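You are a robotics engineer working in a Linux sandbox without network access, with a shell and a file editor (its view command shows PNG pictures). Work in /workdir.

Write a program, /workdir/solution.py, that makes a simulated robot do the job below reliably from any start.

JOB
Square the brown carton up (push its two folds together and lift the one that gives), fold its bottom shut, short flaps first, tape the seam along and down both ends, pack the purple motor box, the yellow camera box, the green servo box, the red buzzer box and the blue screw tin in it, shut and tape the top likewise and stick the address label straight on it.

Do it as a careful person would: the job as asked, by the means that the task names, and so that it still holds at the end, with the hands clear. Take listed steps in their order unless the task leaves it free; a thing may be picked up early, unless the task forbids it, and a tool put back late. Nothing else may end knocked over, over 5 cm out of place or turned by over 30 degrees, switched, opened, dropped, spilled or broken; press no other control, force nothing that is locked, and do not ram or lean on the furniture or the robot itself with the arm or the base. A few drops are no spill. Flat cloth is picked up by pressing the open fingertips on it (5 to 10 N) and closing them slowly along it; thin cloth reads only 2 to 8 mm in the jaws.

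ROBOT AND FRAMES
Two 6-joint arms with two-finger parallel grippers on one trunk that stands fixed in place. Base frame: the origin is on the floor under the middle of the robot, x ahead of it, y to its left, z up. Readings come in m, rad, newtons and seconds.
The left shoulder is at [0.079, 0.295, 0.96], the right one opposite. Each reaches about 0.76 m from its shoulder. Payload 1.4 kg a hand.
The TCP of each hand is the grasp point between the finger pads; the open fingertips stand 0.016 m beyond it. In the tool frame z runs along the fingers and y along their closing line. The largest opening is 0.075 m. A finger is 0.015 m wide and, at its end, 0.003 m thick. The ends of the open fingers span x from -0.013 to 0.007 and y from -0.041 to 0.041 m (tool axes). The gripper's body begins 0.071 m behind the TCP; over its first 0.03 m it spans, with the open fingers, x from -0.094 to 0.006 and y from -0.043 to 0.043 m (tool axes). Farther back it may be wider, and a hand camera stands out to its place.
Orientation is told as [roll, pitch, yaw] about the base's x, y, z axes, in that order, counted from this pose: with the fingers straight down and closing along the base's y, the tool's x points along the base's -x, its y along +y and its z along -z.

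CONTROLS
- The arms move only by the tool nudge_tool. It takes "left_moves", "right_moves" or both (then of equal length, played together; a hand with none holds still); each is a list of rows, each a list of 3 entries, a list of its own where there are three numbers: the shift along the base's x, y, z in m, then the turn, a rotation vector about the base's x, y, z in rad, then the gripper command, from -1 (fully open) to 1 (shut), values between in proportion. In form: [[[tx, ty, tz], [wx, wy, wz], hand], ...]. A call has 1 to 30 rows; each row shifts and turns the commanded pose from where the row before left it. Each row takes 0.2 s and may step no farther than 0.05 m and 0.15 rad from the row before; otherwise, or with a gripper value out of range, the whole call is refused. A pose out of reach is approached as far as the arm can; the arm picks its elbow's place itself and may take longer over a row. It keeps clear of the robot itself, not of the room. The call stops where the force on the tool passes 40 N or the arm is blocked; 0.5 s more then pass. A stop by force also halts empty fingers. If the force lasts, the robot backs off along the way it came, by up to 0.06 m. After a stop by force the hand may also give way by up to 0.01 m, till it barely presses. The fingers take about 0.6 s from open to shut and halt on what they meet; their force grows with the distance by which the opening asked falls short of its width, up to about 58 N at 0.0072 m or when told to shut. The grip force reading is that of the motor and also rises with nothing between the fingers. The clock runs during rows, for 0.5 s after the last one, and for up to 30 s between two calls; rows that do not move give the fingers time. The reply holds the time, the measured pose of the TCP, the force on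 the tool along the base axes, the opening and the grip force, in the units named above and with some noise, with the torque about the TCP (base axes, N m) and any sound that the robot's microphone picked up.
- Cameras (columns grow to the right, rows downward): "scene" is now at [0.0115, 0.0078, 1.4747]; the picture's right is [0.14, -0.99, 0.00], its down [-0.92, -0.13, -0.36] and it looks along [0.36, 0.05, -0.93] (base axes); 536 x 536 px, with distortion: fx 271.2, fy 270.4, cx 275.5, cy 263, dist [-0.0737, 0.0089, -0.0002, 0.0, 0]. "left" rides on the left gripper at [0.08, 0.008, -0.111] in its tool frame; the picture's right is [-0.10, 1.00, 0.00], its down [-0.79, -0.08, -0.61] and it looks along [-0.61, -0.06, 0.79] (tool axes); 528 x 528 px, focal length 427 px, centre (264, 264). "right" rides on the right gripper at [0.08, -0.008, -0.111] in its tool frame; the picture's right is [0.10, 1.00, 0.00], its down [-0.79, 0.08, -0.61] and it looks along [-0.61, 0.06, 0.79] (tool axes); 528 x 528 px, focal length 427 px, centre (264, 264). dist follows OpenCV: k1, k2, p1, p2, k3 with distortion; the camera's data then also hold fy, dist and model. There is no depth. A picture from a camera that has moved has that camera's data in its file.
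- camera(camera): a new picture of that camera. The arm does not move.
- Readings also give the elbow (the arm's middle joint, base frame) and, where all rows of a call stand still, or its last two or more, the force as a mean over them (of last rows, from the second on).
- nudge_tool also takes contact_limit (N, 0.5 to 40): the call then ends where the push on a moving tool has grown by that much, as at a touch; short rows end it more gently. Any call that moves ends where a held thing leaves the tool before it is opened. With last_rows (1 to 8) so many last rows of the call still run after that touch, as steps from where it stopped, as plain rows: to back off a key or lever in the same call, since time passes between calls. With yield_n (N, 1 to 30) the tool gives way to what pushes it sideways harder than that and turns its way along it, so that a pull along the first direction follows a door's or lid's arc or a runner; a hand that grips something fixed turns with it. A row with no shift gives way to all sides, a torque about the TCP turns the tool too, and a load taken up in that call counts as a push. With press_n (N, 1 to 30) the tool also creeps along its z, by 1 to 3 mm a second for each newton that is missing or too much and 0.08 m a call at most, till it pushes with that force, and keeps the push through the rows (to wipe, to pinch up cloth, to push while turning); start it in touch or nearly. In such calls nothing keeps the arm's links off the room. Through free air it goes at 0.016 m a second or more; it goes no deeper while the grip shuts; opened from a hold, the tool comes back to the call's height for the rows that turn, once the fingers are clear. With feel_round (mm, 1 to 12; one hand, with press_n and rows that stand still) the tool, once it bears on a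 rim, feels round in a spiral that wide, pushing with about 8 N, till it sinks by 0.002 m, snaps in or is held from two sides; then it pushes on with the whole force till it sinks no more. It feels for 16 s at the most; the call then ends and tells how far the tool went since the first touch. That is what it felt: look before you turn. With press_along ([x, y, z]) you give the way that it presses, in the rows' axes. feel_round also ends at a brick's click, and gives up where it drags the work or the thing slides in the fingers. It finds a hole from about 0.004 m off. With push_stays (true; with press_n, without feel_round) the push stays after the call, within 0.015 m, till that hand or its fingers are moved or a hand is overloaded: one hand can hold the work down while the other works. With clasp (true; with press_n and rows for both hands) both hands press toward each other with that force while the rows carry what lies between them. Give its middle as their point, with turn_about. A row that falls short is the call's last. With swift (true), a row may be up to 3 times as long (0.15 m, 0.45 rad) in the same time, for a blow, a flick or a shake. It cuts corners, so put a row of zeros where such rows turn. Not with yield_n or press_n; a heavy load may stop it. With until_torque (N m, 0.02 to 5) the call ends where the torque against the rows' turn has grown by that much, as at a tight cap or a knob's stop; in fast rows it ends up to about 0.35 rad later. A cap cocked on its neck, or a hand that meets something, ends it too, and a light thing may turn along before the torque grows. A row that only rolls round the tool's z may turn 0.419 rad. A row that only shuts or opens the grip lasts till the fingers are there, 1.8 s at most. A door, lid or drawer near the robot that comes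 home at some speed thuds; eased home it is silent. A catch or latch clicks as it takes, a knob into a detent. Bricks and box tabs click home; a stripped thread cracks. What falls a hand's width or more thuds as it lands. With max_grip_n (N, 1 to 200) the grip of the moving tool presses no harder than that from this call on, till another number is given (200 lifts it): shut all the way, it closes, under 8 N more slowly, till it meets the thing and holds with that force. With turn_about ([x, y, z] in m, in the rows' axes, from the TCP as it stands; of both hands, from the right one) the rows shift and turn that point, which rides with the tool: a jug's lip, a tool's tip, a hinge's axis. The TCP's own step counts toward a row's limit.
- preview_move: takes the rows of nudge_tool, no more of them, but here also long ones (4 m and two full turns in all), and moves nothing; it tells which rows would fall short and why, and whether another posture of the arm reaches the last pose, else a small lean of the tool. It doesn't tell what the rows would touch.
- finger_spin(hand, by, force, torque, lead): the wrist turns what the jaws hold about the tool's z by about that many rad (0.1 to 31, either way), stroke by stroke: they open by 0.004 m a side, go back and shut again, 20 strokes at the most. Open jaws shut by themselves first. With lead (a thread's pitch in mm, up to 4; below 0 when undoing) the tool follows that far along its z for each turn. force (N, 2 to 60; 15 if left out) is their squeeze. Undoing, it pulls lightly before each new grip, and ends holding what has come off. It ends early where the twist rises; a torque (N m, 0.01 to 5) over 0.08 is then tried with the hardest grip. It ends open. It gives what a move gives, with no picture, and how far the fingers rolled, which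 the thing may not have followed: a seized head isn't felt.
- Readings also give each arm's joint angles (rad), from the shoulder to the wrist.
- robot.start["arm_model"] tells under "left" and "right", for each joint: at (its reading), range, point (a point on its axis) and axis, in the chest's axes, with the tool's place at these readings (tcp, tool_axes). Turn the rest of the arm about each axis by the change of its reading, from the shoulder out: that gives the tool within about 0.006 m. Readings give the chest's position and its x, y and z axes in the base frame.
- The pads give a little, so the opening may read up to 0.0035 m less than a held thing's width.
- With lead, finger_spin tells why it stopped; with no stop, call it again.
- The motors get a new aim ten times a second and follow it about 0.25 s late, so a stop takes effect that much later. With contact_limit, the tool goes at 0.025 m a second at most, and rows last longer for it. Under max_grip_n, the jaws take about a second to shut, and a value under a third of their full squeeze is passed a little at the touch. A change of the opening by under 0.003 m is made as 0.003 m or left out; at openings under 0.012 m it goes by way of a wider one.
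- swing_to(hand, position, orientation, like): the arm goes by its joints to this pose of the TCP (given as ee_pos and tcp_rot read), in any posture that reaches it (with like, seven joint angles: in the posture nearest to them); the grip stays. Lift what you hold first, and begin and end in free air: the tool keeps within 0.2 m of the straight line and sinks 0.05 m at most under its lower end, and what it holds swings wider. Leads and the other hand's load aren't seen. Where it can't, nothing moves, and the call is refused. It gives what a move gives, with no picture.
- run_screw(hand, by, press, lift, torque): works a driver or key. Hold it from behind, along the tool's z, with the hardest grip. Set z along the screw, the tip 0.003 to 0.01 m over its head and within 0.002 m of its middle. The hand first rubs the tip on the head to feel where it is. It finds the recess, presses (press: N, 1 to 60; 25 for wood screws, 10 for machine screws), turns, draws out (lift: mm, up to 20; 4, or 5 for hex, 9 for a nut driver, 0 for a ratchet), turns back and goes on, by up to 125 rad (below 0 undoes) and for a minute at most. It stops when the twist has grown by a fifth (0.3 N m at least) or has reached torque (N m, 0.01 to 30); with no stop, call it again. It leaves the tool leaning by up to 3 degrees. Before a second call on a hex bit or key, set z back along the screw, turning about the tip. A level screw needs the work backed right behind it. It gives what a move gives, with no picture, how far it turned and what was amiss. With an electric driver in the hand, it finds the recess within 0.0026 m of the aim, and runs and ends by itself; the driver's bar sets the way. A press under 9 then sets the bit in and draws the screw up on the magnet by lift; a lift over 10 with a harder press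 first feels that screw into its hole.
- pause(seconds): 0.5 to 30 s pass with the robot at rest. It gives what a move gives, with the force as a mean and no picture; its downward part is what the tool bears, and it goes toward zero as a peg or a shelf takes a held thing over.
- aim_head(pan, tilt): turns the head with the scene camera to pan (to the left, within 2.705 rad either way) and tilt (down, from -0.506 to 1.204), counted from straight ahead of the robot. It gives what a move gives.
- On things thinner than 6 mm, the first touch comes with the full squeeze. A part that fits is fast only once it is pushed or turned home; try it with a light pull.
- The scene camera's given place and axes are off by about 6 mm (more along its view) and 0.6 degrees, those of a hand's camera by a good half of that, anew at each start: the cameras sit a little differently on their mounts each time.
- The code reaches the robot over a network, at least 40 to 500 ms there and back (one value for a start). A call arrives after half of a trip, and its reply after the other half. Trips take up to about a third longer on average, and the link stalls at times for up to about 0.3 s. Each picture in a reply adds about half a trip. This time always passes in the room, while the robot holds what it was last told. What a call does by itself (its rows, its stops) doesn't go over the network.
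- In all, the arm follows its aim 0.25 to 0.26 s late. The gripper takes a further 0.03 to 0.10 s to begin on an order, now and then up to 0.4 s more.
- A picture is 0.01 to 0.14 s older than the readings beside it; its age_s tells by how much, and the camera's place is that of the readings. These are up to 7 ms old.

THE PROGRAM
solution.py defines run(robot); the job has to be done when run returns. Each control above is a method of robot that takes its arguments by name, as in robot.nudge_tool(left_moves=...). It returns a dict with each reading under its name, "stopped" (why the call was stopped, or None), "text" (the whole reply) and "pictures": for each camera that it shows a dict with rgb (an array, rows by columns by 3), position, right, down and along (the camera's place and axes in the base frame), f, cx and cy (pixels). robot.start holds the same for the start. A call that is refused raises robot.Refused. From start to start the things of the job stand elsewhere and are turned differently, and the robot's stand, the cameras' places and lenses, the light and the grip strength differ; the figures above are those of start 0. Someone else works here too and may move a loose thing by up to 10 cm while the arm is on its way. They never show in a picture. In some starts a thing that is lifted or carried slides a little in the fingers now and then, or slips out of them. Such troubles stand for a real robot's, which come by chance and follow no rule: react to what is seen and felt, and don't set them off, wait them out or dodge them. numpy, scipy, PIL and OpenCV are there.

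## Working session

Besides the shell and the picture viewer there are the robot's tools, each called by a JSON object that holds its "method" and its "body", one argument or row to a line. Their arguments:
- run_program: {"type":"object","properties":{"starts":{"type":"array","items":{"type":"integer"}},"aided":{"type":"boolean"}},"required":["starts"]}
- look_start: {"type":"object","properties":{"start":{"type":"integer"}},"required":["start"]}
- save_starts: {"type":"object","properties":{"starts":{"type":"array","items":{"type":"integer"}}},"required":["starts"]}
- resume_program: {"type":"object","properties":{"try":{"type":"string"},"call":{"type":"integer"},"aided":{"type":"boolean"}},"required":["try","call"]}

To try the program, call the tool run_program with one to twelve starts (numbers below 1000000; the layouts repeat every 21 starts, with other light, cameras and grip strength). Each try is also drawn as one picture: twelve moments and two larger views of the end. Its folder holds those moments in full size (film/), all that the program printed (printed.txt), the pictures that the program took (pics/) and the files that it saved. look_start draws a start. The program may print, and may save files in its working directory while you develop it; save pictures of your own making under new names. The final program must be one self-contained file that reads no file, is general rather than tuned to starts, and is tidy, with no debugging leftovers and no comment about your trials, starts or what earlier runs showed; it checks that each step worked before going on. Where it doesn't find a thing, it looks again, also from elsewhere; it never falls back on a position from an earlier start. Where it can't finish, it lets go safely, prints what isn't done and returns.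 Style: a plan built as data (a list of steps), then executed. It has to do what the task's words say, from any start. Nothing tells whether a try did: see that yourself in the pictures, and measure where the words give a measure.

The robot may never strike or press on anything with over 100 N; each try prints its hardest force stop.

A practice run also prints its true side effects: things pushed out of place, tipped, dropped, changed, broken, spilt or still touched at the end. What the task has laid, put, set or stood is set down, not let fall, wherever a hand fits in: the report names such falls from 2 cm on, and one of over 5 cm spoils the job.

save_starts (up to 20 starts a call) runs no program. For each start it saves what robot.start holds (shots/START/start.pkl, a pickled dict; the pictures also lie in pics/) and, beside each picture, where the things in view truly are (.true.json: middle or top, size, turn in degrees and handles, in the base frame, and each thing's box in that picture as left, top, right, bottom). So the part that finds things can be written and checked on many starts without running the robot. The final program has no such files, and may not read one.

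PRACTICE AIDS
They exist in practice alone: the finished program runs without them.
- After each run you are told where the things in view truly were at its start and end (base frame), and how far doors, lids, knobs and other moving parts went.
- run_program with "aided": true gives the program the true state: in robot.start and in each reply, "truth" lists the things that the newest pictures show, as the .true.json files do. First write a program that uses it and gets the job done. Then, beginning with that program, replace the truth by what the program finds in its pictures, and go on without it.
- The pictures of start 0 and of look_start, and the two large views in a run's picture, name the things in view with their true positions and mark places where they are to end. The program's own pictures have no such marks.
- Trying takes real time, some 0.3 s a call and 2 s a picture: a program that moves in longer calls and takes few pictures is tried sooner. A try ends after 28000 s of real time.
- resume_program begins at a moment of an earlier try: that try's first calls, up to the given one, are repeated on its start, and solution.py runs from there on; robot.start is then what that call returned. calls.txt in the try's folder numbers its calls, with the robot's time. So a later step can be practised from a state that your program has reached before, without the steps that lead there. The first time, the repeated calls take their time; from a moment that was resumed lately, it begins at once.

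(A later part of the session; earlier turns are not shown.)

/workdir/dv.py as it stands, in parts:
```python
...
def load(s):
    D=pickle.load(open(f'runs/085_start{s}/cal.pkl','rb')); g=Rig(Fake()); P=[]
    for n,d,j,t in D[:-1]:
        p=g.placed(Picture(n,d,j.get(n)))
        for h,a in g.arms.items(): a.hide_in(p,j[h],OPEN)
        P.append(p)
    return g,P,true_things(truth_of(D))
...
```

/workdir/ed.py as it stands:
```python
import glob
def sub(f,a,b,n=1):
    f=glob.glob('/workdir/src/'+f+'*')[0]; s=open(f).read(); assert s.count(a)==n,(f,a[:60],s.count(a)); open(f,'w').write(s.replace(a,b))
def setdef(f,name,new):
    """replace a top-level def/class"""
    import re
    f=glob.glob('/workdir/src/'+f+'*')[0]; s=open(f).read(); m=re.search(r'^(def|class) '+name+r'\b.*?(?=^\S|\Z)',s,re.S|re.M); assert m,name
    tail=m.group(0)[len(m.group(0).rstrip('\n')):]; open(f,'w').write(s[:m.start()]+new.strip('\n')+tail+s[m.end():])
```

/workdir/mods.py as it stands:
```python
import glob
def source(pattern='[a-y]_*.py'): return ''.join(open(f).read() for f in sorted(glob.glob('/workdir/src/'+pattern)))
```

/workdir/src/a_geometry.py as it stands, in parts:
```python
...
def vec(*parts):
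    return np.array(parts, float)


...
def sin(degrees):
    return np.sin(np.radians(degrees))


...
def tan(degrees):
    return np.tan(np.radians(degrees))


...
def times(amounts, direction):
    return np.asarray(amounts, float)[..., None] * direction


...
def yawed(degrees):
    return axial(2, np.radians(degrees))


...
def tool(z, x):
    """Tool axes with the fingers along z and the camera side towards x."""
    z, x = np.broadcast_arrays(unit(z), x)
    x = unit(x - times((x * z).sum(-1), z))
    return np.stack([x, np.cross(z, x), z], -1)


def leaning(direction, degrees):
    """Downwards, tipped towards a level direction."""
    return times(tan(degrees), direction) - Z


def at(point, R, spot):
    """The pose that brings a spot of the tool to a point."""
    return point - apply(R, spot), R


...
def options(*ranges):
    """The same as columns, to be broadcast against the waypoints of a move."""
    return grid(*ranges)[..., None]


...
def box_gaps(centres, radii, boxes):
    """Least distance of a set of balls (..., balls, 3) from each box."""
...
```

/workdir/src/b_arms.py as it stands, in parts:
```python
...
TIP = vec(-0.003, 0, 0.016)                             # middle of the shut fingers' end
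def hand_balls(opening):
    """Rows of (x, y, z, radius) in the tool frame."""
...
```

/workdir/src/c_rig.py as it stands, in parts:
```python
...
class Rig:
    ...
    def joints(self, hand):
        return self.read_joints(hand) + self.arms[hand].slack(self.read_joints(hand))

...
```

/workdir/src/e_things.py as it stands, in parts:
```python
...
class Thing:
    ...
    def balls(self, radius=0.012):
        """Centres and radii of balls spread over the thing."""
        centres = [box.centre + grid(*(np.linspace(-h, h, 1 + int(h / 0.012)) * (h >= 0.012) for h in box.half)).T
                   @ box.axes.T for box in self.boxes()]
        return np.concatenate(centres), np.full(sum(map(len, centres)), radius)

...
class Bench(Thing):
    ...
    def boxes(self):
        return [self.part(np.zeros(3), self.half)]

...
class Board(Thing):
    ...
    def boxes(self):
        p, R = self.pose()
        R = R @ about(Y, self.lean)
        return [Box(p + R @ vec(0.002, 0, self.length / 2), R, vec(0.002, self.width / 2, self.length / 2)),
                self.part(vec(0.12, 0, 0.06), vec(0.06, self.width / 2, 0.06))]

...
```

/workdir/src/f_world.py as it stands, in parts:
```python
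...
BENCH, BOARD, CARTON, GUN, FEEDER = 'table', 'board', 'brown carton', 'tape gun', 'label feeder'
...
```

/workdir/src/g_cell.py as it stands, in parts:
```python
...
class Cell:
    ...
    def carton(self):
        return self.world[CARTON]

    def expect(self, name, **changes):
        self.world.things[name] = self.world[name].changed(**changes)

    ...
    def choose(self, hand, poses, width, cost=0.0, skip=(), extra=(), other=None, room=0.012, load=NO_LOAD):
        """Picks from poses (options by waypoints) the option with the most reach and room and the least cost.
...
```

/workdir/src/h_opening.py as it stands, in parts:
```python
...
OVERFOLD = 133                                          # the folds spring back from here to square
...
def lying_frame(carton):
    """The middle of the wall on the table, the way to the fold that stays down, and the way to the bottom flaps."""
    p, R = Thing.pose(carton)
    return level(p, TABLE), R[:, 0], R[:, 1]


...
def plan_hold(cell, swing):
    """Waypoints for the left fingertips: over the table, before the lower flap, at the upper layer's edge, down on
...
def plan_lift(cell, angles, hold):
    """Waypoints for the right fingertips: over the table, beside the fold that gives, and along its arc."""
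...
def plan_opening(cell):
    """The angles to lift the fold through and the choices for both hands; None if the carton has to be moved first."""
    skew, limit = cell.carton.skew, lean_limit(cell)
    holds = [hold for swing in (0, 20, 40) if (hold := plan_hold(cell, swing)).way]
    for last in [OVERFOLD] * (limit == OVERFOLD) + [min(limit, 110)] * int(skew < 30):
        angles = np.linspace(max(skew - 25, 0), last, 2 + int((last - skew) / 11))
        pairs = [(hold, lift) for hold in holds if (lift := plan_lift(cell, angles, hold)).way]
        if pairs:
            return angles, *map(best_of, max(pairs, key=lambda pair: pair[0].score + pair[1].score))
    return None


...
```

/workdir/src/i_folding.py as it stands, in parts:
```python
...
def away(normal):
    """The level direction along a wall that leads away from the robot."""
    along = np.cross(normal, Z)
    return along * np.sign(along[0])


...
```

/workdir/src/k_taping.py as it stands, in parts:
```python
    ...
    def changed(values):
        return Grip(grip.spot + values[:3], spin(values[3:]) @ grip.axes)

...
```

```bash
cd /workdir; cat runs/090_start1/printed.txt | cut -c1-220 | head -70; cat pv.py
```

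```text
   see 48 mine 0.514,0.140,91 sk3 fl[0 0 0 0] | true [0.515, 0.135] 90 LW2
   see 80 mine 0.514,0.152,94 sk53 fl[0 0 0 0] | true [0.514, 0.147] 94 LT1 BW128 LW52
   see 96 mine 0.523,0.073,106 sk48 fl[0 0 0 0] | true [0.522, 0.068] 106 LT1 LW48
   see 108 mine 0.536,0.053,94 sk48 fl[0 0 0 0] | true [0.534, 0.048] 93 LW47
   see 136 mine 0.540,0.068,96 sk86 fl[0 0 0 0] | true [0.537, 0.075] 96 LT1 BW99 LW81 LB15 BB-4
[1] c136 307s cpu6 square the carton up: mine 0.540,0.068,96 sk86 fl[0 0 0 0] | true [0.537, 0.075] 96 LT1 BW99 LW81 LB15 BB-4
   see 148 mine 0.470,0.035,91 sk101 fl[-1  4 -2 -6] | true 0.466,0.027,0.861,87 up-1.00 LT1 RW77 LW77 LB15 RB1 FB-1
[2] c148 340s cpu1 stand it bottom up: mine 0.470,0.035,91 sk101 fl[-1  4 -2 -6] | true 0.466,0.027,0.861,87 up-1.00 LT1 RW77 LW77 LB15 RB1 FB-1
   see 150 mine 0.470,0.035,91 sk101 fl[-1  6 -2 -6] | true 0.466,0.027,0.861,87 up-1.00 LT1 RW77 LW77 LB15 RB1 FB-1
   see 162 mine 0.454,0.031,91 sk103 fl[-8 11 -1 -3] | true 0.453,0.028,0.861,87 up-1.00 LT1 RW77 LW77 LB10 RB1 FB-1
[3] c162 361s cpu2 slide it in front of t: mine 0.454,0.031,91 sk103 fl[-8 11 -1 -3] | true 0.453,0.028,0.861,87 up-1.00 LT1 RW77 LW77 LB10 RB1 FB-1
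   see 163 mine 0.454,0.031,91 sk103 fl[-8 11 -1 -3] | true 0.453,0.028,0.861,87 up-1.00 LT1 RW77 LW77 LB10 RB1 FB-1
   see 190 mine 0.440,0.047,82 sk94 fl[-7 23 -2  2] | true 0.439,0.043,0.861,80 up-1.00 LT1 RW87 LW87 LB121 FB-1 RB1
   see 217 mine 0.446,0.060,81 sk94 fl[-7 23 -1  2] | true 0.445,0.056,0.861,80 up-1.00 LT1 RW87 LW87 LB130 FB-1 RB1
   see 244 mine 0.451,0.070,82 sk94 fl[-7 26 -1  2] | true 0.450,0.065,0.862,80 up-1.00 LT1 LW87 LB131 FB-1 RB1 BB-6
   T 244 a short flap does not stay shut ['fold_bottom_short_flaps:1699']
fold the bottom's short flaps: a short flap does not stay shut
   see 249 mine 0.451,0.070,82 sk94 fl[-7 23 -1  2] | true 0.450,0.065,0.862,80 up-1.00 LT1 LW87 LB131 FB-1 RB1 BB-6
   see 276 mine 0.454,0.080,82 sk94 fl[-6 27 -2  2] | true 0.453,0.075,0.862,80 up-1.00 LT1 LW87 LB129 FB-1 RB1 BB-6
   see 303 mine 0.456,0.089,81 sk94 fl[-6 26 -2  2] | true 0.454,0.084,0.861,79 up-1.00 LT1 FT1 LW87 LB132 FB-1 BB-6
   see 330 mine 0.459,0.099,80 sk94 fl[-6 29 -2  2] | true 0.457,0.094,0.861,78 up-1.00 LT1 FT1 LW86 FB-1 LB132 BB-6
   T 330 a short flap does not stay shut ['fold_bottom_short_flaps:1699']
fold the bottom's short flaps: a short flap does not stay shut
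   see 335 mine 0.459,0.099,80 sk94 fl[-6 27 -1  2] | true 0.457,0.094,0.861,78 up-1.00 LT1 FT1 LW86 FB-1 LB132 BB-6
   see 362 mine 0.463,0.110,79 sk94 fl[-6 31 -2  1] | true 0.461,0.105,0.861,77 up-1.00 LT1 FT2 LW87 FB-1 LB131 BB-6
   see 389 mine 0.468,0.120,79 sk94 fl[-6 29 -2  1] | true 0.466,0.116,0.861,76 up-1.00 LT1 FT1 LW87 FB-1 LB129 BB-6
   see 416 mine 0.471,0.133,78 sk94 fl[-6 33 -2  1] | true 0.469,0.128,0.861,76 up-1.00 LT1 FT1 LW87 FB-1 LB126 BB-6
   T 416 a short flap does not stay shut ['fold_bottom_short_flaps:1699']
fold the bottom's short flaps: a short flap does not stay shut
[4] c418 780s cpu8 fold the bottom's shor: mine 0.471,0.133,78 sk94 fl[-6 33 -2  1] | true 0.469,0.128,0.861,76 up-1.00 LT1 FT1 LW87 FB-1 LB126 BB-6
FAILED a short flap does not stay shut
"""pv.py [run] cols size call[:x,y,w] ... : montage of the pictures taken at these calls"""
import sys,glob,cv2,numpy as np,os
def files(d):
    C=[int(l.split()[0]) for l in open(d+'/log.txt') if l.split()[2] in('scene','left','right')]
    F=sorted([f for f in glob.glob(d+'/pics/*.png') if not os.path.basename(f).startswith('000_')],key=lambda f:int(os.path.basename(f).split('_')[0]))
    return dict(zip(C[::-1],F[::-1]))
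if __name__=='__main__':
    a=sys.argv[1:]; d=sorted(glob.glob('/workdir/runs/*'))[-1]
    if '_' in a[0]: d='/workdir/runs/'+a.pop(0)
    cols,size=int(a[0]),int(a[1]); M=files(d); I=[]
    for t in a[2:]:
        c,*r=t.split(':'); im=cv2.imread(M[int(c)])
        if r: x,y,w=map(int,r[0].split(',')); im=im[y:y+w,x:x+w]
        im=cv2.resize(im,(size,size),interpolation=cv2.INTER_CUBIC); cv2.putText(im,c,(4,18),0,0.6,(255,255,255),2); I.append(im)
    I+=[I[0]*0]*(-len(I)%cols); cv2.imwrite('/workdir/v/a.png',np.vstack([np.hstack(I[i:i+cols]) for i in range(0,len(I),cols)]))
```

```bash
cd /workdir; python pv.py 2 600 163:130,60,280 190:130,60,280 217:130,60,280 416:100,60,280; sed -n 163,191p runs/090_start1/log.txt | cut -c1-170; cat prim.py | sed -n 1,200p | grep -n "def shortflap" -A42
```

```text
209 436 1 fold_bottom_short_flaps:1702/crease_short_flap:1685 lF[-1 -1  2] o34.6 444.0,158.8,143.2  
210 437 2 fold_bottom_short_flaps:1702/crease_short_flap:1685 lF[ 4 -3  3] o19.7 445.6,167.2,142.8  
211 439 4 fold_bottom_short_flaps:1702/crease_short_flap:1685 lF[4 0 3] o5.0 446.0,169.6,142.8  
212 441 3 fold_bottom_short_flaps:1702/crease_short_flap:1687 lF[-6  3 -2] o75.0 446.6,162.3,143.1  
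213 442 2 fold_bottom_short_flaps:1702/crease_short_flap:1688 lF[4 0 0] o75.0 445.7,160.4,196.2  
214 443 2 fold_bottom_short_flaps:1702/crease_short_flap:1689 rF[ 4  2 -1] o0.0 412.5,-102.5,137.5  
215 447 14 park:1199/travel:1192 lF[3 1 4] o75.0 336.7,419.6,296.3  
216 450 12 park:1199/travel:1192 rF[ 0  0 -3] o0.0 343.4,-419.6,296.2  
217 0 scene _see:2581/see_carton:1302   
218 455 13 crease_short_flap:1678/travel:1192 rF[0 0 2] o0.0 411.9,-91.9,139.4  
219 458 9 crease_short_flap:1679/travel:1192 lF[-7  2 -3] o75.0 473.3,264.4,221.8  
220 0 scene crease_short_flap:1680/confirm:1271   
221 460 4 fold_bottom_short_flaps:1702/crease_short_flap:1681 rF[-3 -2  1] o0.0 420.5,-41.7,140.1  
222 462 4 fold_bottom_short_flaps:1702/crease_short_flap:1685 lF[ 8 -1  2] o75.0 464.2,240.4,219.6  
223 463 2 fold_bottom_short_flaps:1702/crease_short_flap:1685 lF[-1  1 -2] o75.0 463.0,226.5,220.5  
224 464 2 fold_bottom_short_flaps:1702/crease_short_flap:1685 lF[ 0  0 -1] o75.0 461.5,216.7,220.7  
225 466 2 fold_bottom_short_flaps:1702/crease_short_flap:1685 lF[ 6 -2  2] o75.0 456.4,206.5,217.9  
226 467 2 fold_bottom_short_flaps:1702/crease_short_flap:1685 lF[-4  1  0] o75.0 455.8,197.3,217.7  
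227 468 2 fold_bottom_short_flaps:1702/crease_short_flap:1685 lF[0 0 2] o75.0 453.0,188.4,209.8  
228 469 2 fold_bottom_short_flaps:1702/crease_short_flap:1685 lF[-1  1  1] o75.0 452.4,181.2,202.1  
229 471 2 fold_bottom_short_flaps:1702/crease_short_flap:1685 lF[-4  2  0] o75.0 451.9,175.4,192.9  
230 472 2 fold_bottom_short_flaps:1702/crease_short_flap:1685 lF[-7  3 -3] o75.0 450.7,169.5,183.7  
231 473 2 fold_bottom_short_flaps:1702/crease_short_flap:1685 lF[-7  2 -1] o75.0 449.7,167.9,176.0  
232 475 2 fold_bottom_short_flaps:1702/crease_short_flap:1685 lF[-6  2 -1] o75.0 447.8,164.1,165.7  
233 476 2 fold_bottom_short_flaps:1702/crease_short_flap:1685 lF[-2  1  0] o75.0 449.0,165.4,154.8  
234 477 2 fold_bottom_short_flaps:1702/crease_short_flap:1685 lF[-7  1 -1] o75.0 449.5,166.2,144.7  
235 479 1 fold_bottom_short_flaps:1702/crease_short_flap:1685 lF[-7  1 -1] o55.0 449.5,166.5,143.1  
236 480 1 fold_bottom_short_flaps:1702/crease_short_flap:1685 lF[ 3 -3  2] o35.0 450.5,171.0,142.3  
237 482 2 fold_bottom_short_flaps:1702/crease_short_flap:1685 lF[ 8 -3  4] o20.3 452.5,180.5,141.8  
49:def shortflap(g,h,n0,r=0.058):
50-    brace(g,OTHER[h],-n0,-0.012); print('braced',st(g)); H,n=side(box(g),n0)
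51-    def J(inb,z,w=0.075): return jawpose(h,H,n,inb,z,w,least(h,lambda p:[jawpose(h,H,n,inb,z,w,p)],m=0.06))
52-    def A(a): a=np.radians(a); return J(r*np.sin(a)-0.005*np.cos(a),r*np.cos(a)+0.002*np.sin(a))
53-    goto(g,h,J(-0.035,r),0.075); s=Servo(g,h,lim=0.02); s.go(J(-0.02,r))
54-    for a in range(0,111,10):
55-        s.go(A(a))
56-        if a%30==0 and a: print(a,g.force(h),(s.e*1000).round(),(s.c*1000).round(),st(g))
57-    for a in [(0.045,-0.02,0.055),(0.03,-0.02,0.035),(0.013,-0.02,0.02)]: s.go(J(*a))
58-    s.go(J(0.003,-0.02,0),hold=3); print('squeezed',g.r[h+'_opening'],st(g))
59-    s.go(J(0.05,-0.02,0.075),hold=1); g.move(**{h:[J(0.05,0.03)]}); print('creased',st(g)); unbrace(g,OTHER[h])
60-def park(g,h):
61-    s=SIDE[h]; goto(g,h,(V(0.36,0.36*s,1.03),Ry(-25)@DOWN))
62-def longflap(g,h,n0,r=0.058,dwell=0):
63-    park(g,h); brace(g,OTHER[h],-n0); print('braced',st(g)); H,n=side(box(g),n0); m=np.cross(n,Z); m=m*np.sign(m@azim(h,H))
64-    def J(inb,z):
65-        P=H-n*inb+Z*z; d=unit(azim(h,H)-0.7*n); f=lambda p:at(P,tool(-Z+d*np.tan(np.radians(p)),-m),V(-0.003,0,0.016)); return f(least(h,lambda p:[f(p)],lo=16,hi=60,m=0.08))
66-    def A(a,gap=0): a=np.radians(a); return J(r*np.sin(a)-(0.005+gap)*np.cos(a),r*np.cos(a)+(0.002+gap)*np.sin(a))
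67-    goto(g,h,J(-0.035,r),0); s=Servo(g,h,lim=0.022); s.go(J(-0.02,r))
68-    for a in range(0,91,10):
69-        s.go(A(a))
70-        if a%30==0 and a: print(a,g.force(h),(s.e*1000).round(),(s.c*1000).round(),st(g))
71-    s.go(A(95)); print(95,g.force(h),(s.e*1000).round(),(s.c*1000).round(),st(g))
72-    if dwell: g.note(g.robot.pause(seconds=dwell))
73-    g.move(**{h:[A(70,0.01),A(50,0.015),J(0.03,0.08)]}); print('folded',st(g)); unbrace(g,OTHER[h])
74-GUN=np.array([(u,-0.016,0,0.02) for u in(-0.14,-0.11,-0.08,-0.05)]+[(0.036+0.03*np.cos(a),0.008+0.03*np.sin(a),0,0.034) for a in np.arange(6)*np.pi/3]+[(u,v,w,0.014) for u,v in((0.144,-0.053),(0.134,-0.035),(0.11,-0.04)) for w in(-0.016,0.016)])
75-def hold_gun(g,G,gp):
76-    g.mem['gun_held']=True; g.mem['load']={'right':np.c_[(GUN[:,:3]-gp)@G,GUN[:,3]]}; g.mem.update(G=G,gp=gp)
77-def drop_gun(g): g.mem['gun_held']=False; g.mem['load']={}
78-def take_gun(g):
79-    h='right'; g.look(); t=g.truth['red tape gun']; c=np.array(t['centre']); Rg=Rz(t['yaw']); g.mem['gun_home']=(c,Rg)
80-    gp=V(-0.062,-0.016,-0.002); G=graspR(20,1); P=c+Rg@gp
81-    goto(g,h,(P+Z*0.07,Rg@G),0.06); s=Servo(g,h); s.go((P+Z*0.05,Rg@G),step=0.02); s.go((P,Rg@G),step=0.02); g.hand(h,0); hold_gun(g,G,gp)
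82-    Rg=Rz(73); c=V(0.48,-0.325,0.769)-Rg@V(0.036,0.008,0); P2=c+Rg@gp
83-    g.move(right=[(P+Z*0.09,None),(P2+Z*0.09,Rg@G)]); g.move(right=[(P2+Z*0.004,Rg@G)],hold=2,step=0.015)
84-    g.hand(h,0.06); drop_gun(g); g.move(right=(P2+Z*0.12,None)); g.look(); t=g.truth['red tape gun']
85-    c=np.array(t['centre']); Rg=Rz(t['yaw']); G=graspR(20,-1); gp=V(-0.058,-0.016,-0.004); P=c+Rg@gp
86-    goto(g,h,(P+Z*0.07,Rg@G),0.06); s=Servo(g,h); s.go((P+Z*0.05,Rg@G),step=0.02); s.go((P,Rg@G),step=0.02); g.hand(h,0); hold_gun(g,G,gp)
87-    g.move(right=(P+Z*0.12,None),step=0.02); g.show(h)
88-def both(g,S,W,step=0.008,gain=0.8,**kw):
89-    r=g.move(**{h:(W[h][0]+S[h].c,)+tuple(W[h][1:]) for h in W},step=step,**kw)
90-    for h in W: s=S[h]; s.e=g.pose(h)[0]-W[h][0]; s.c=np.clip(s.c-gain*s.e,-s.lim,s.lim)
91-    return r
```

View /workdir/v/a.png

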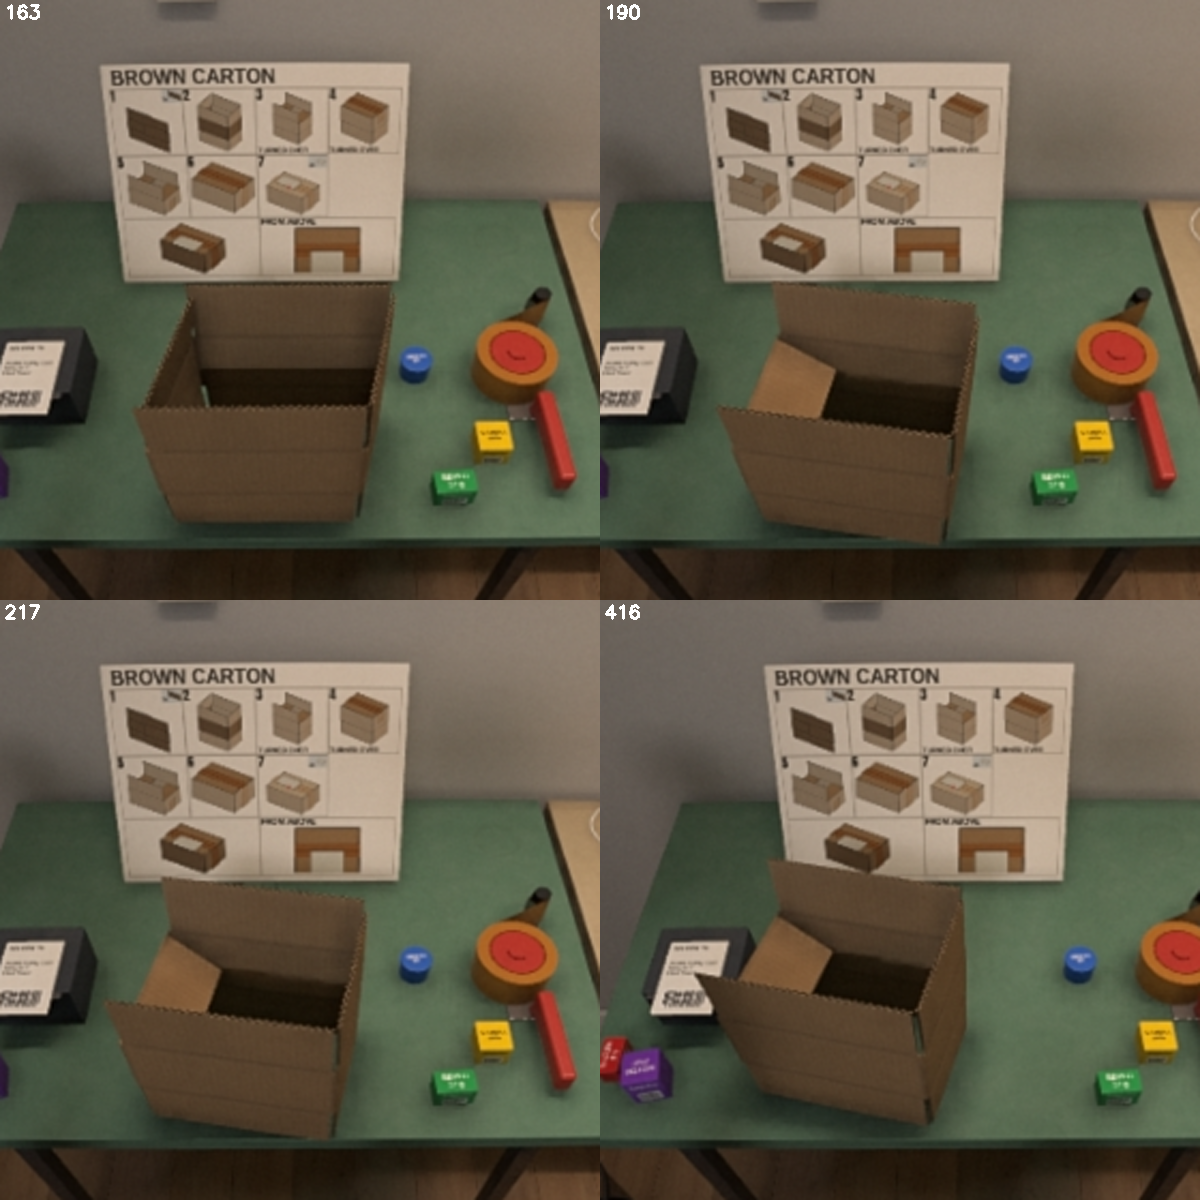

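```bash
cd /workdir; awk '$1>=108 && $1<=190' runs/090_start1/log.txt | cut -c1-150 | sed 's/fold_bottom_short_flaps:1702\///; s/square_up:[0-9]*\///'; ls runs/090_start1 runs/090_start1/film; python pv.py 2 500 108:130,60,280 112:130,60,280 136:130,60,280 148:130,60,280
```

```text
108 0 scene _see:2581/see_carton:1302   
109 242 12 lift_fold:1434/travel:1192 rF[-9  1  1] o0.0 524.4,-214.4,108.8  
110 248 23 lift_fold:1435/travel:1192 lF[0 1 2] o0.0 395.7,30.6,30.1  
111 0 scene lift_fold:1436/confirm:1271   
112 0 left lift_fold:1436/confirm:1271   
113 251 3 lift_fold:1438/hold_flap_down:1425 lF[1 0 3] o0.0 395.3,29.9,12.5  
114 252 1 lift_fold:1438/hold_flap_down:1425 lF[-2  2  2] o0.0 397.2,29.2,12.4  
115 253 2 lift_fold:1438/hold_flap_down:1425 lF[-3  3  2] o0.0 408.7,29.3,13.3  
116 254 1 lift_fold:1438/hold_flap_down:1425 lF[-2  1  2] o0.0 414.3,30.4,12.1  
117 255 1 lift_fold:1438/hold_flap_down:1425 lF[-2  2  2] o0.0 421.2,30.4,12.5  
118 258 7 lift_fold:1438/hold_flap_down:1427 lF[-4  2  4] o0.0 424.4,33.0,2.9  
119 261 12 lift_fold:1438/hold_flap_down:1428 lF[ 1 -3  6] o0.0 423.2,32.2,1.2  
120 262 4 lift_fold:1441 rF[0 0 2] o0.0 521.1,-213.1,82.4  
121 264 3 lift_fold:1442 rF[-4 -1  1] o0.0 520.3,-208.6,63.1  
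122 266 4 lift_fold:1445 rF[ 8 -2 -2] o0.0 517.3,-184.1,50.1  
123 268 5 lift_fold:1445 rF[ 9 -1 -2] o0.0 519.2,-167.2,77.4  
124 270 5 lift_fold:1445 rF[ 4  0 -3] o0.0 517.2,-144.8,99.8  
125 271 5 lift_fold:1445 rF[ 9  0 -1] o0.0 514.3,-117.8,118.4  
126 273 3 lift_fold:1447 rF[ 6 -3 -1] o0.0 511.4,-89.0,127.7  
127 274 3 lift_fold:1447 rF[-2 -6 -3] o0.0 516.6,-63.3,131.7  
128 276 4 lift_fold:1447 rF[12 -6  0] o0.0 511.0,-25.9,132.2  
129 278 3 lift_fold:1447 rF[-8 -5  0] o0.0 503.2,15.0,127.3  
130 279 3 lift_fold:1447 rF[-7 -6  6] o0.0 501.3,39.1,112.5  
131 292 pause lift_fold:1453   
132 296 14 lift_fold:1457 rF[-9  0  0] o0.0 521.7,-160.6,167.9  
133 298 7 lift_fold:1458 lF[ 3 -2 -2] o0.0 394.3,24.5,40.7  
134 304 21 park:1199/travel:1192 lF[3 0 1] o0.0 341.4,422.7,296.3  
135 307 12 park:1199/travel:1192 rF[ 4 -1  4] o0.0 338.9,-418.3,296.5  
136 0 scene _see:2581/see_carton:1302   
137 0 scene stand_up:1530/look:1256   
138 314 22 stand_up:1555/travel:1192 lF[ 1 -4 -2] o50.6 409.0,89.5,172.6  
139 0 scene stand_up:1556/confirm:1271   
140 316 1 stand_up:1558 lF[ 1 -1 -2] o50.6 408.7,88.6,173.5  
141 318 4 stand_up:1559 lF[-3  2  2] o50.6 452.4,99.5,156.3  
142 320 7 stand_up:1561 lF[ 1 -1 -3] o2.7 459.5,92.7,178.2  
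143 327 30 stand_up:1566 lF[-3  4 -3] o2.6 383.6,65.3,259.2  
144 329 4 stand_up:1566 lF[-4  4 -1] o2.6 438.6,66.6,251.5  
145 331 4 stand_up:1567 lF[-4  4 -3] o29.6 438.9,64.9,249.4  
146 335 18 stand_up:1568 lF[-6  5 -3] o29.6 540.8,62.5,272.0  
147 340 17 park:1199/travel:1192 lF[3 2 3] o29.6 336.5,421.0,296.6  
148 0 scene _see:2581/see_carton:1302   
149 0 scene slide_to:1641/look:1256   
150 0 scene _see:2581/see_carton:1302   
151 346 13 drag:1626/travel:1192 lF[-6  2 -3] o49.6 474.7,138.6,262.7  
152 0 scene drag:1627/confirm:1271   
153 348 1 slide_to:1646/drag:1628 lF[-6  3 -4] o49.6 475.1,137.6,262.0  
154 349 4 slide_to:1646/drag:1629 lF[ 7 -3  2] o49.6 470.8,141.6,202.6  
155 351 4 slide_to:1646/drag:1630 lF[-3  1 -2] o2.6 475.3,141.8,205.8  
156 353 6 slide_to:1646/drag:1631 lF[ 6 -3  1] o2.6 458.7,137.3,204.7  
157 354 1 slide_to:1646/drag:1632 lF[ 7 -2  1] o2.6 458.6,137.2,204.7  
158 356 4 slide_to:1646/drag:1634 lF[ 2  0 -1] o39.7 458.9,136.0,205.1  
159 358 2 slide_to:1646/drag:1635 lF[-5  2 -2] o39.7 468.2,131.8,264.3  
160 361 12 park:1199/travel:1192 lF[2 2 4] o39.7 337.6,419.9,295.9  
161 0 scene slide_to:1641/look:1256   
162 0 scene _see:2581/see_carton:1302   
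163 0 scene _see:2581/see_carton:1302   
164 367 12 crease_short_flap:1678/travel:1192 rF[-1  1  2] o0.0 436.7,-121.3,139.1  
165 369 9 crease_short_flap:1679/travel:1192 lF[-6  1 -3] o74.6 461.7,237.2,221.7  
166 0 scene crease_short_flap:1680/confirm:1271   
167 372 4 crease_short_flap:1681 rF[-6 -3  0] o0.0 445.3,-71.1,140.8  
168 374 4 crease_short_flap:1685 lF[-8  2 -2] o74.6 457.5,212.8,221.9  
169 375 2 crease_short_flap:1685 lF[-1  1  1] o74.6 453.5,198.0,221.7  
170 376 2 crease_short_flap:1685 lF[0 0 2] o74.6 450.2,188.8,220.9  
171 377 2 crease_short_flap:1685 lF[-5  4 -1] o74.6 449.1,181.5,218.4  
172 379 2 crease_short_flap:1685 lF[-6  5  1] o74.4 447.3,173.4,215.1  
173 380 2 crease_short_flap:1685 lF[-5  6  3] o74.2 444.9,164.5,210.5  
174 381 2 crease_short_flap:1685 lF[0 6 9] o74.1 442.9,156.3,204.6  
175 382 2 crease_short_flap:1685 lF[-3  6  5] o74.2 442.6,146.4,193.4  
176 384 2 crease_short_flap:1685 lF[-2  5  6] o74.2 441.8,141.5,184.3  
177 385 2 crease_short_flap:1685 lF[-5  5  2] o74.4 440.7,137.8,173.2  
178 386 2 crease_short_flap:1685 lF[-5  5  2] o74.4 439.9,136.7,164.7  
179 388 2 crease_short_flap:1685 lF[-5  5  4] o74.4 438.5,137.0,155.4  
180 389 2 crease_short_flap:1685 lF[-5  3 11] o74.6 440.0,137.4,149.5  
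181 391 1 crease_short_flap:1685 lF[0 1 5] o54.6 439.6,137.1,140.6  
182 392 1 crease_short_flap:1685 lF[-2  1  3] o35.2 441.4,143.2,140.8  
183 393 2 crease_short_flap:1685 lF[ 0 -1  2] o21.0 443.1,152.0,140.6  
184 395 4 crease_short_flap:1685 lF[-7  3 -1] o5.4 444.7,156.1,142.8  
185 396 3 crease_short_flap:1687 lF[-7  4 -1] o74.6 442.0,146.6,143.0  
186 398 2 crease_short_flap:1688 lF[ 0  0 -2] o74.6 442.1,143.6,194.4  
187 399 2 crease_short_flap:1689 rF[ 6  1 -1] o0.0 441.7,-120.4,137.4  
188 403 15 park:1199/travel:1192 lF[3 1 4] o74.6 336.7,420.3,295.5  
189 406 12 park:1199/travel:1192 rF[ 2 -1  0] o0.0 343.8,-420.1,296.5  
190 0 scene _see:2581/see_carton:1302   
runs/090_start1:
calls.txt
fail.pkl
film
film.png
log.txt
pics
printed.txt
s1.pkl
s2.pkl
s3.pkl
solution.py

runs/090_start1/film:
00_116s.png
01_148s.png
02_217s.png
03_278s.png
04_340s.png
05_391s.png
06_483s.png
07_591s.png
08_634s.png
09_686s.png
10_732s.png
11_781s.png
```

View /workdir/v/a.png

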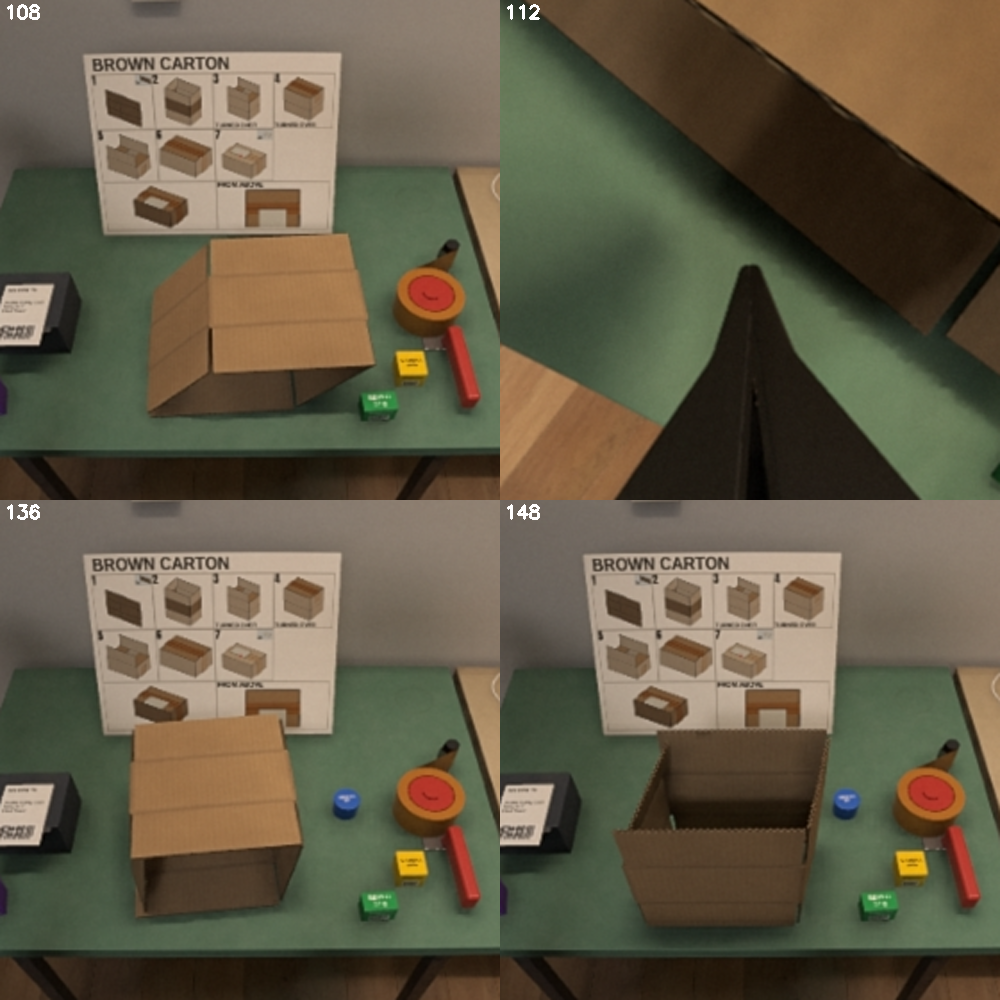

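View /workdir/runs/090_start1/film/03_278s.png

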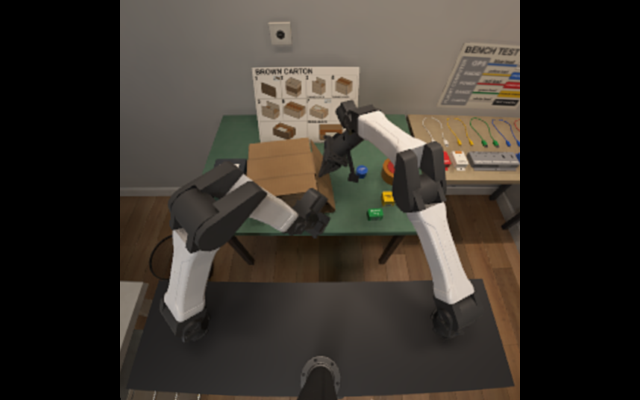

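```bash
cd /workdir; cat dv.py dry.py | cut -c1-200; ls runs/087_start1 runs/089_start1; grep -n "^\[" runs/087_start1/printed.txt | cut -c1-100; sed -n 115,131p runs/090_start1/calls.txt | cut -c1-200
```

```text
"""dev helpers: exec the modules, load calibration data, draw overlays"""
import mods,pickle,time,os
exec(mods.source(os.environ.get('MODS','[a-y]_*.py')))
np.set_printoptions(precision=4,suppress=True,linewidth=170)
class Fake:
    def __init__(s): s.start=pickle.load(open('/workdir/shots/0/start.pkl','rb'))
def truth_of(D):
    T={}
    for d in D:
        for t in d[3]: T[t['name']]=t
    return T
def true_things(T):
    o={n:vec(*T[n]['centre'][:2],T[n]['yaw']) for n in SIZES if n in T}
    for k,n,d in((CARTON,'brown carton',180),(FEEDER,'address label',-90),(GUN,'red tape gun',0)):
        if n in T: o[k]=vec(*T[n]['centre'][:2],T[n]['yaw']+d)
    return o
def load(s):
    D=pickle.load(open(f'runs/085_start{s}/cal.pkl','rb')); g=Rig(Fake()); P=[]
    for n,d,j,t in D[:-1]:
        p=g.placed(Picture(n,d,j.get(n)))
        for h,a in g.arms.items(): a.hide_in(p,j[h],OPEN)
        P.append(p)
    return g,P,true_things(truth_of(D))
def errs(w,o,align=False):
    K=[k for k in o if k in w.things]; A=np.array([w[k].place for k in K]); B=np.array([o[k] for k in K]); a=0; t=0
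    if align:
        a0,b0=A[:,:2].mean(0),B[:,:2].mean(0); u,v=A[:,:2]-a0,B[:,:2]-b0; a=np.degrees(np.arctan2((u[:,0]*v[:,1]-u[:,1]*v[:,0]).sum(),(u*v).sum())); A=np.c_[u@yawed(a)[:2,:2].T+b0,A[:,2]+a]
    return ' '.join(f"{k.split()[0][:3]} {d[0]*1000:.0f},{d[1]*1000:.0f},{0 if k==TIN else wrap(d[2],360 if k not in SIZES else 180 if k in(RED,GREEN) else 90):.0f}" for k,d in zip(K,A-B))
def draw(solids,pic,crop=None,k=2):
    x,y,w=crop or (0,0,pic.rgb.shape[0]); im=np.clip(cv2.resize(pic.image[y:y+w,x:x+w,::-1]*(0.6+0.4*pic.clear[y:y+w,x:x+w,None]),None,fx=k,fy=k,interpolation=cv2.INTER_CUBIC)*235,0,255).astype(np.uin
    for p,u in zip(o.pixels,o.outer): cv2.circle(im,tuple(int(v) for v in ((p-(x,y)+0.5)*k-0.5).round()),1,(255,0,255) if u else (255,255,0),-1)
    return im
def sheet(ims,cols,size=None):
    if size: ims=[cv2.resize(i,(size,size*i.shape[0]//i.shape[1]),interpolation=cv2.INTER_AREA) for i in ims]
    ims=ims+[ims[0]*0]*(-len(ims)%cols); cv2.imwrite('/workdir/v/a.png',np.vstack([np.hstack(ims[i:i+cols]) for i in range(0,len(ims),cols)]))
def layout(s):
    W=pickle.load(open('/workdir/v/worlds.pkl','rb'))[s]; mk={BENCH:Bench,BOARD:Board,CARTON:Carton,GUN:Gun,FEEDER:Feeder}
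    return World({k:(mk[k]() if k in mk else Item(k)).changed(place=p) for k,p in W.items()})
def topview(w,tag='',marks=(),S=400):
    im=np.full((int(0.66*S),int(1.1*S),3),255,np.uint8); px=lambda P:np.round(np.c_[(0.55-P[:,1])*S,(0.86-P[:,0])*S]).astype(np.int32)
    C={'table':(200,230,200),'card':(120,160,200),'purple':(160,40,140),'yellow':(0,220,220),'green':(0,150,0),'red':(0,0,220),'blue':(220,60,0),'tape':(0,120,220),'white':(190,190,190),'dark':(0,0,0)
    for t in sorted(w.things.values(),key=lambda t:t.height):
        for so in t.solids(): h=cv2.convexHull(px(so.corners.reshape(-1,3))); cv2.fillConvexPoly(im,h,C[so.colour]); cv2.polylines(im,[h],True,(70,70,70),1)
    for x in(.3,.5,.7):
        for y in(-.3,0,.3): cv2.drawMarker(im,tuple(int(v) for v in px(np.array([[x,y]]))[0]),(255,0,255),0,6)
    for m in marks: cv2.circle(im,tuple(int(v) for v in px(np.array([m]))[0]),3,(0,0,0),-1)
    cv2.putText(im,str(tag),(5,20),0,0.6,(0,0,0),2); return im
"""kinematic dry run of the PLAN on the modelled layouts"""
from dv import *
import sys,traceback
V=False
class Dry:
    def __init__(s):
        s.start=pickle.load(open('/workdir/shots/0/start.pkl','rb')); s.r=dict(s.start); s.A={h:Arm(h) for h in SIDE}; s.t=0
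        s.P={h:(np.array(s.r[h+'_ee_pos']),Rotation.from_euler('xyz',s.r[h+'_tcp_rot']).as_matrix()@DOWN) for h in SIDE}; s.low=9
    def rep(s,**k):
        for h,(p,R) in s.P.items(): s.r[h+'_ee_pos']=p; s.r[h+'_tcp_rot']=Rotation.from_matrix(R@DOWN).as_euler('xyz'); s.r[h+'_joint angles']=np.insert(s.A[h].joints(p,R),2,0)
        return {**s.r,'stopped':None,**k}
    def nudge_tool(s,left_moves=None,right_moves=None,contact_limit=None,**k):
        if contact_limit: return s.rep(stopped='touch')
        s.t+=0.2*len(left_moves or right_moves)+0.7
        for h,M in(('left',left_moves),('right',right_moves)):
            for d,w,gr in M or []:
                assert norm(d)<=0.05 and norm(w)<=0.15,('row',d,w); p,R=s.P[h]; s.P[h]=p+d,spin(w)@R; m=s.A[h].reach(s.P[h])
                if m<-0.02 : s.low=min(s.low,m)
                if m<-5: raise Trouble('DRY out of reach '+h)
                s.r[h+'_opening']=(1-gr)/2*OPEN if gr<1 else s.shut(h)
        return s.rep()
    def shut(s,h):
        p=s.P[h][0]; c=s.cell
        if h in c.notes: return c.notes[h][2]
        for n in c.items():
            if norm(c.world[n].pose()[0]-p)<0.025: return c.world[n].size[0]
        if h=='right' and('grip' in c.notes or GUN in c.world.things and norm(c.world[GUN].pose()[0]-p)<0.08): return HANDLE
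        return 0.003
    def pause(s,seconds): s.t+=seconds; return s.rep()
    def aim_head(s,**k): return s.rep()
Cell.pictures=lambda s,*c:[]
Cell.follow=lambda s,n,p:True
Cell.confirm=lambda s,n,w,*c:w
Cell.measure_carton=lambda s,*a,**k:1
import dv
dv.measure_grip=lambda *a:None
Roller.felt=lambda s,n:0
_rg=Roller.go
def rg(s,*a,**k): m=s.middle; a=list(a); a[4:5]=[min(x,0.01) for x in a[4:5]]; _rg(s,*a,**k); s.middle=m
Roller.go=rg
_in=[False]
def _inc(c,n,p): _in[0]=not _in[0]; return not _in[0]
dv.in_carton=_inc
_sa=dv.set_aside
def sa(c,n,k=None): p=c.world[n].place; _sa(c,n,k); LOG.append(f"aside {n.split()[0]} {norm((c.world[n].place-p)[:2]):.2f}")
dv.set_aside=sa
_pc=dv.push_carton
def pc(c): _pc(c); LOG.append('push %.2f,%.2f,%.0f'%tuple(c.carton.place)); PICS.append(topview(c.world,'push'))
dv.push_carton=pc; PICS=[]
_ch=Cell.choose
def ch(s,hand,poses,width,cost=0.0,skip=(),extra=(),other=None,room=0.012,load=NO_LOAD):
    global WHY
    r=_ch(s,hand,poses,width,cost,skip,extra,other,room,load)
    if not r.way:
        arm=s.rig.arms[hand]; p,R=poses[0],np.broadcast_to(poses[1],poses[0].shape+(3,)); q=arm.joints(p,R); M=arm.margin(q); m=M.min(1); ok=m>0.03; i=m.argmax()
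        WHY=f'{hand} m{m.max():.2f}@{M[i].argmin()}/{M.shape[1]} q{q[i,M[i].argmin()].round(2)} n{ok.sum()}/{len(ok)}'
        if ok.any():
            names=['plate','trunk']+[n for n,t in s.world.things.items() if n not in tuple(skip)+tuple(SIZES) for b in t.boxes()]+['extra']*len(extra)+['arm']
            G=arm.gaps(q[ok],np.vstack([s.hand(hand,width),load]),s.world.boxes(*skip,*SIZES)+list(extra),other); i=G.min((1,2)).argmax(); w,k=np.unravel_index(G[i].argmin(),G[i].shape); WHY+=f' gap {
    return r
Cell.choose=ch
_bo=dv.best_of
def bo(*C):
    b=max(C,key=lambda c:c.score); f=sys._getframe(1).f_code.co_name
    if not b.way: raise Trouble('no pose in '+f+' '+WHY)
    b=_bo(*C); m=Arm(b.hand).reach((np.array([w[0] for w in b.way]),np.array([w[1] for w in b.way]))).min()
    if m<0.1 or V: LOG.append(f'{f}:{b.hand[0]} m{m:.2f}'+(f' s{b.score:.2f}' if V else ''))
    return b
dv.best_of=bo
class Stop(Exception): pass
def _raise(c): raise Stop()
def dry(s,first=1,last=99):
    global LOG
    r=Dry(); c=Cell(r); r.cell=c; c.world=layout(s); c.padding=0; ims=[]; out=[]; t0=time.time()
    for i,st in enumerate(PLAN):
        if i<first or i>last: continue
        LOG=[]; r.low=9; _in[0]=False; why=None
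        try: why=carry_out(c,st)
        except Stop as e:
            why='@'+'/'.join(f.name+':'+str(f.lineno) for f in traceback.extract_tb(e.__context__.__traceback__)[1:5])
        if LOG or why or r.low<0: out.append(f"[{i}] "+', '.join(LOG)+(f' LOW {r.low:.2f}' if r.low<0 else '')+(' FAIL '+why if why else ''))
        if i in(1,5,8,11,22) or why: ims.append(topview(c.world,f'{s}:{i}'))
        if why: break
    print(s,f'{r.t:.0f}s/{time.time()-t0:.0f}s',' '.join(out),flush=True); return ims,c
if __name__=='__main__':
    dv.print=lambda *a:LOG.append('<'+str(a[0]).split(': ',1)[-1]+'>'); dv.let_go_safely=_raise; A=[int(a) for a in sys.argv[1:]] or [s for s in range(21) if s!=13]; V=len(A)==1; ims=[]
    for s in A: I=dry(s,1,int(os.environ.get('LAST',99)))[0]; ims+=PICS*V+I if V else I[-1:]
    sheet(ims,4)
runs/087_start1:
calls.txt
fail.pkl
film
film.png
log.txt
pics
printed.txt
s0.pkl
solution.py

runs/089_start1:
calls.txt
fail.pkl
film
film.png
log.txt
pics
printed.txt
solution.py
1:[0] c46 119s cpu14 find the things and ca: mine 0.514,0.139,91 sk2 fl[0 0 0 0] | true [0.515, 0.13
8:[1] c131 276s cpu4 square the carton up: mine 0.521,0.160,91 sk2 fl[0 0 0 0] | true [0.525, 0.154]
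115 253.1 s nudge_tool
116 254.2 s nudge_tool
117 255.3 s nudge_tool
118 257.6 s nudge_tool
119 260.9 s nudge_tool
120 262.5 s nudge_tool
121 264.0 s nudge_tool
122 265.7 s nudge_tool
123 267.6 s nudge_tool
124 269.5 s nudge_tool
125 271.4 s nudge_tool
126 272.9 s nudge_tool
127 274.4 s nudge_tool
128 276.1 s nudge_tool
129 277.5 s nudge_tool
130 279.0 s nudge_tool
131 291.9 s pause
```

```bash
cd /workdir; cat >> dv.py <<'EOF'
import sys
class _L(pickle.Unpickler):
    def find_class(s,m,n): return globals()[n] if n in globals() and isinstance(globals()[n],type) and not m.startswith(('numpy','builtins','scipy','copyreg')) else super().find_class(m,n)
    def persistent_load(s,i): return None
def ck(name): return _L(open('/workdir/runs/'+name+'.pkl','rb')).load()
EOF
cat > t42.py <<'EOF'
from dv import *
c=ck('090_start1/s1')[0]; c.expect(CARTON,place=vec(.536,.053,94),skew=48)
for sw in (0,20,40):
    h=plan_hold(c,sw)
    if not h.way: print(sw,'none'); continue
    arm=c.rig.arms['left']; q=arm.joints(*h.way[3]); print(sw,h.index,h.score,h.way[3][1][:,0])
    for sk in (60,90,110,125,133):
        B=c.carton.changed(skew=sk).boxes(); ce,ra=arm.balls(q,hand_balls(0)); g=box_gaps(ce,ra,B[3:]); i=g.argmin(); print('  ',sk,g.min().round(3),i+3,box_gaps(ce[:,None],ra[:,None],B[3+i:4+i]).argmin(),len(ce))
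print(plan_opening(c)[1].score)
EOF
python t42.py
```

```text
0 0 0.25 [-0.0698  0.9976  0.    ]
   60 0.016 7 53 65
   90 0.009 10 50 65
   110 0.004 10 50 65
   125 0.0 10 39 65
   133 -0.001 10 56 65
20 0 0.15 [0.2756 0.9613 0.    ]
   60 0.018 7 56 65
   90 0.008 4 64 65
   110 0.013 7 64 65
   125 0.003 7 64 65
   133 0.002 7 64 65
40 0 0.04999999999999999 [0.5878 0.809  0.    ]
   60 0.017 7 56 65
   90 -0.012 4 64 65
   110 0.004 7 64 65
   125 -0.014 7 64 65
   133 -0.018 7 64 65
0.04999999999999999
```

```bash
cd /workdir; cat > e1.py <<'EOF'
from ed import *
setdef('h','plan_hold','''
def plan_hold(cell, swing, last):
    """Waypoints for the left fingertips: over the table, before the lower flap, at the upper layer's edge, down on
    the lower flap, and away. While the carton is flat, that flap juts out by a narrow ledge only."""
    (middle, along, near), skew = lying_frame(cell.carton), cell.carton.skew
    pitch, aside, turn = options((32, 36, 40, 28) + (46, 52) * int(skew > 30), (-0.015,) + (0.02, 0.05) * int(skew > 30), (1, -1))
    inside = np.minimum((0.12 * tan(min(skew, 45)) - 0.004) * tan(pitch - 12), 0.008)
    out = vec(0.133, 0.131, 0.119, 0.113, 0.136) - inside * vec(0, 0, 1, 1, 0) + 0.008 * sin(swing)
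    up = vec(0.03, 0.0085, 0.0085, 0.0025, 0.04) + inside * vec(0, 0.4, 0.3, 0, 0)
    R = yawed(-swing) @ tool(leaning(-near, pitch), times(turn, along))
    poses = at(middle + times(aside, along) + times(out, near) + times(up, Z), R, TIP)
    swept = [plate for angle in np.linspace(60, last, 6) for plate in cell.carton.changed(skew=angle).boxes()[3:]]
    return cell.choose('left', poses, 0, 0.005 * (np.abs(pitch - 32) + swing) + aside, (CARTON, BENCH), swept)
''')
sub('h','''    holds = [hold for swing in (0, 20, 40) if (hold := plan_hold(cell, swing)).way]
    for last in [OVERFOLD] * (limit == OVERFOLD) + [min(limit, 110)] * int(skew < 30):
''','''    for last in [OVERFOLD] * (limit == OVERFOLD) + [min(limit, 105)] * int(skew < 30):
        holds = [hold for swing in (0, 20, 40) if (hold := plan_hold(cell, swing, last)).way]
''')
EOF
python e1.py
cat > t42.py <<'EOF'
from dv import *
c=ck('090_start1/s1')[0]; c.expect(CARTON,place=vec(.536,.053,94),skew=48)
for sw in (0,20,40):
    h=plan_hold(c,sw,133)
    if not h.way: print(sw,'none'); continue
    arm=c.rig.arms['left']; q=arm.joints(*h.way[3]); print(sw,h.index,h.score,h.way[3][0],h.way[3][1][:,0],h.way[3][1][:,2], plan_lift(c,np.linspace(23,133,9),h).score)
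EOF
python t42.py; LAST=2 python dry.py
```

```text
0 14 0.19 [0.4194 0.0679 0.7548] [-0.0698  0.9976  0.    ] [ 0.6412  0.0448 -0.766 ] 0.5614975884561251
20 12 0.125 [0.4205 0.0362 0.7548] [0.2756 0.9613 0.    ] [ 0.6179 -0.1772 -0.766 ] 0.5614975884561251
40 none
0 195s/6s [1] push 0.48,0.05,88 [2] aside yellow 0.13
1 168s/4s [1] push 0.52,0.06,90
2 170s/6s [1] push 0.48,0.05,91
3 189s/4s [1] aside yellow 0.13, push 0.53,0.02,90
4 94s/3s 
5 192s/4s [1] aside blue 0.06, push 0.54,0.04,93
6 168s/4s [1] push 0.51,0.05,89
7 171s/4s [1] push 0.53,0.06,92
8 188s/6s [1] aside yellow 0.07, push 0.47,-0.02,90
9 197s/6s [1] push 0.48,0.09,86 [2] aside green 0.11
10 168s/5s [1] push 0.50,-0.03,93
11 95s/3s 
12 187s/5s [1] aside purple 0.06, push 0.50,0.01,99
14 192s/5s [1] aside purple 0.17, push 0.52,0.08,91
15 189s/6s [1] aside yellow 0.08, push 0.45,0.04,89
16 118s/3s [1] aside blue 0.15
17 190s/5s [1] aside yellow 0.08, push 0.50,0.02,89
18 169s/5s [1] push 0.46,0.01,90
19 214s/6s [1] push 0.47,0.03,93, aside yellow 0.15, push 0.47,-0.03,93
20 187s/5s [1] aside yellow 0.06, push 0.52,0.01,90
```

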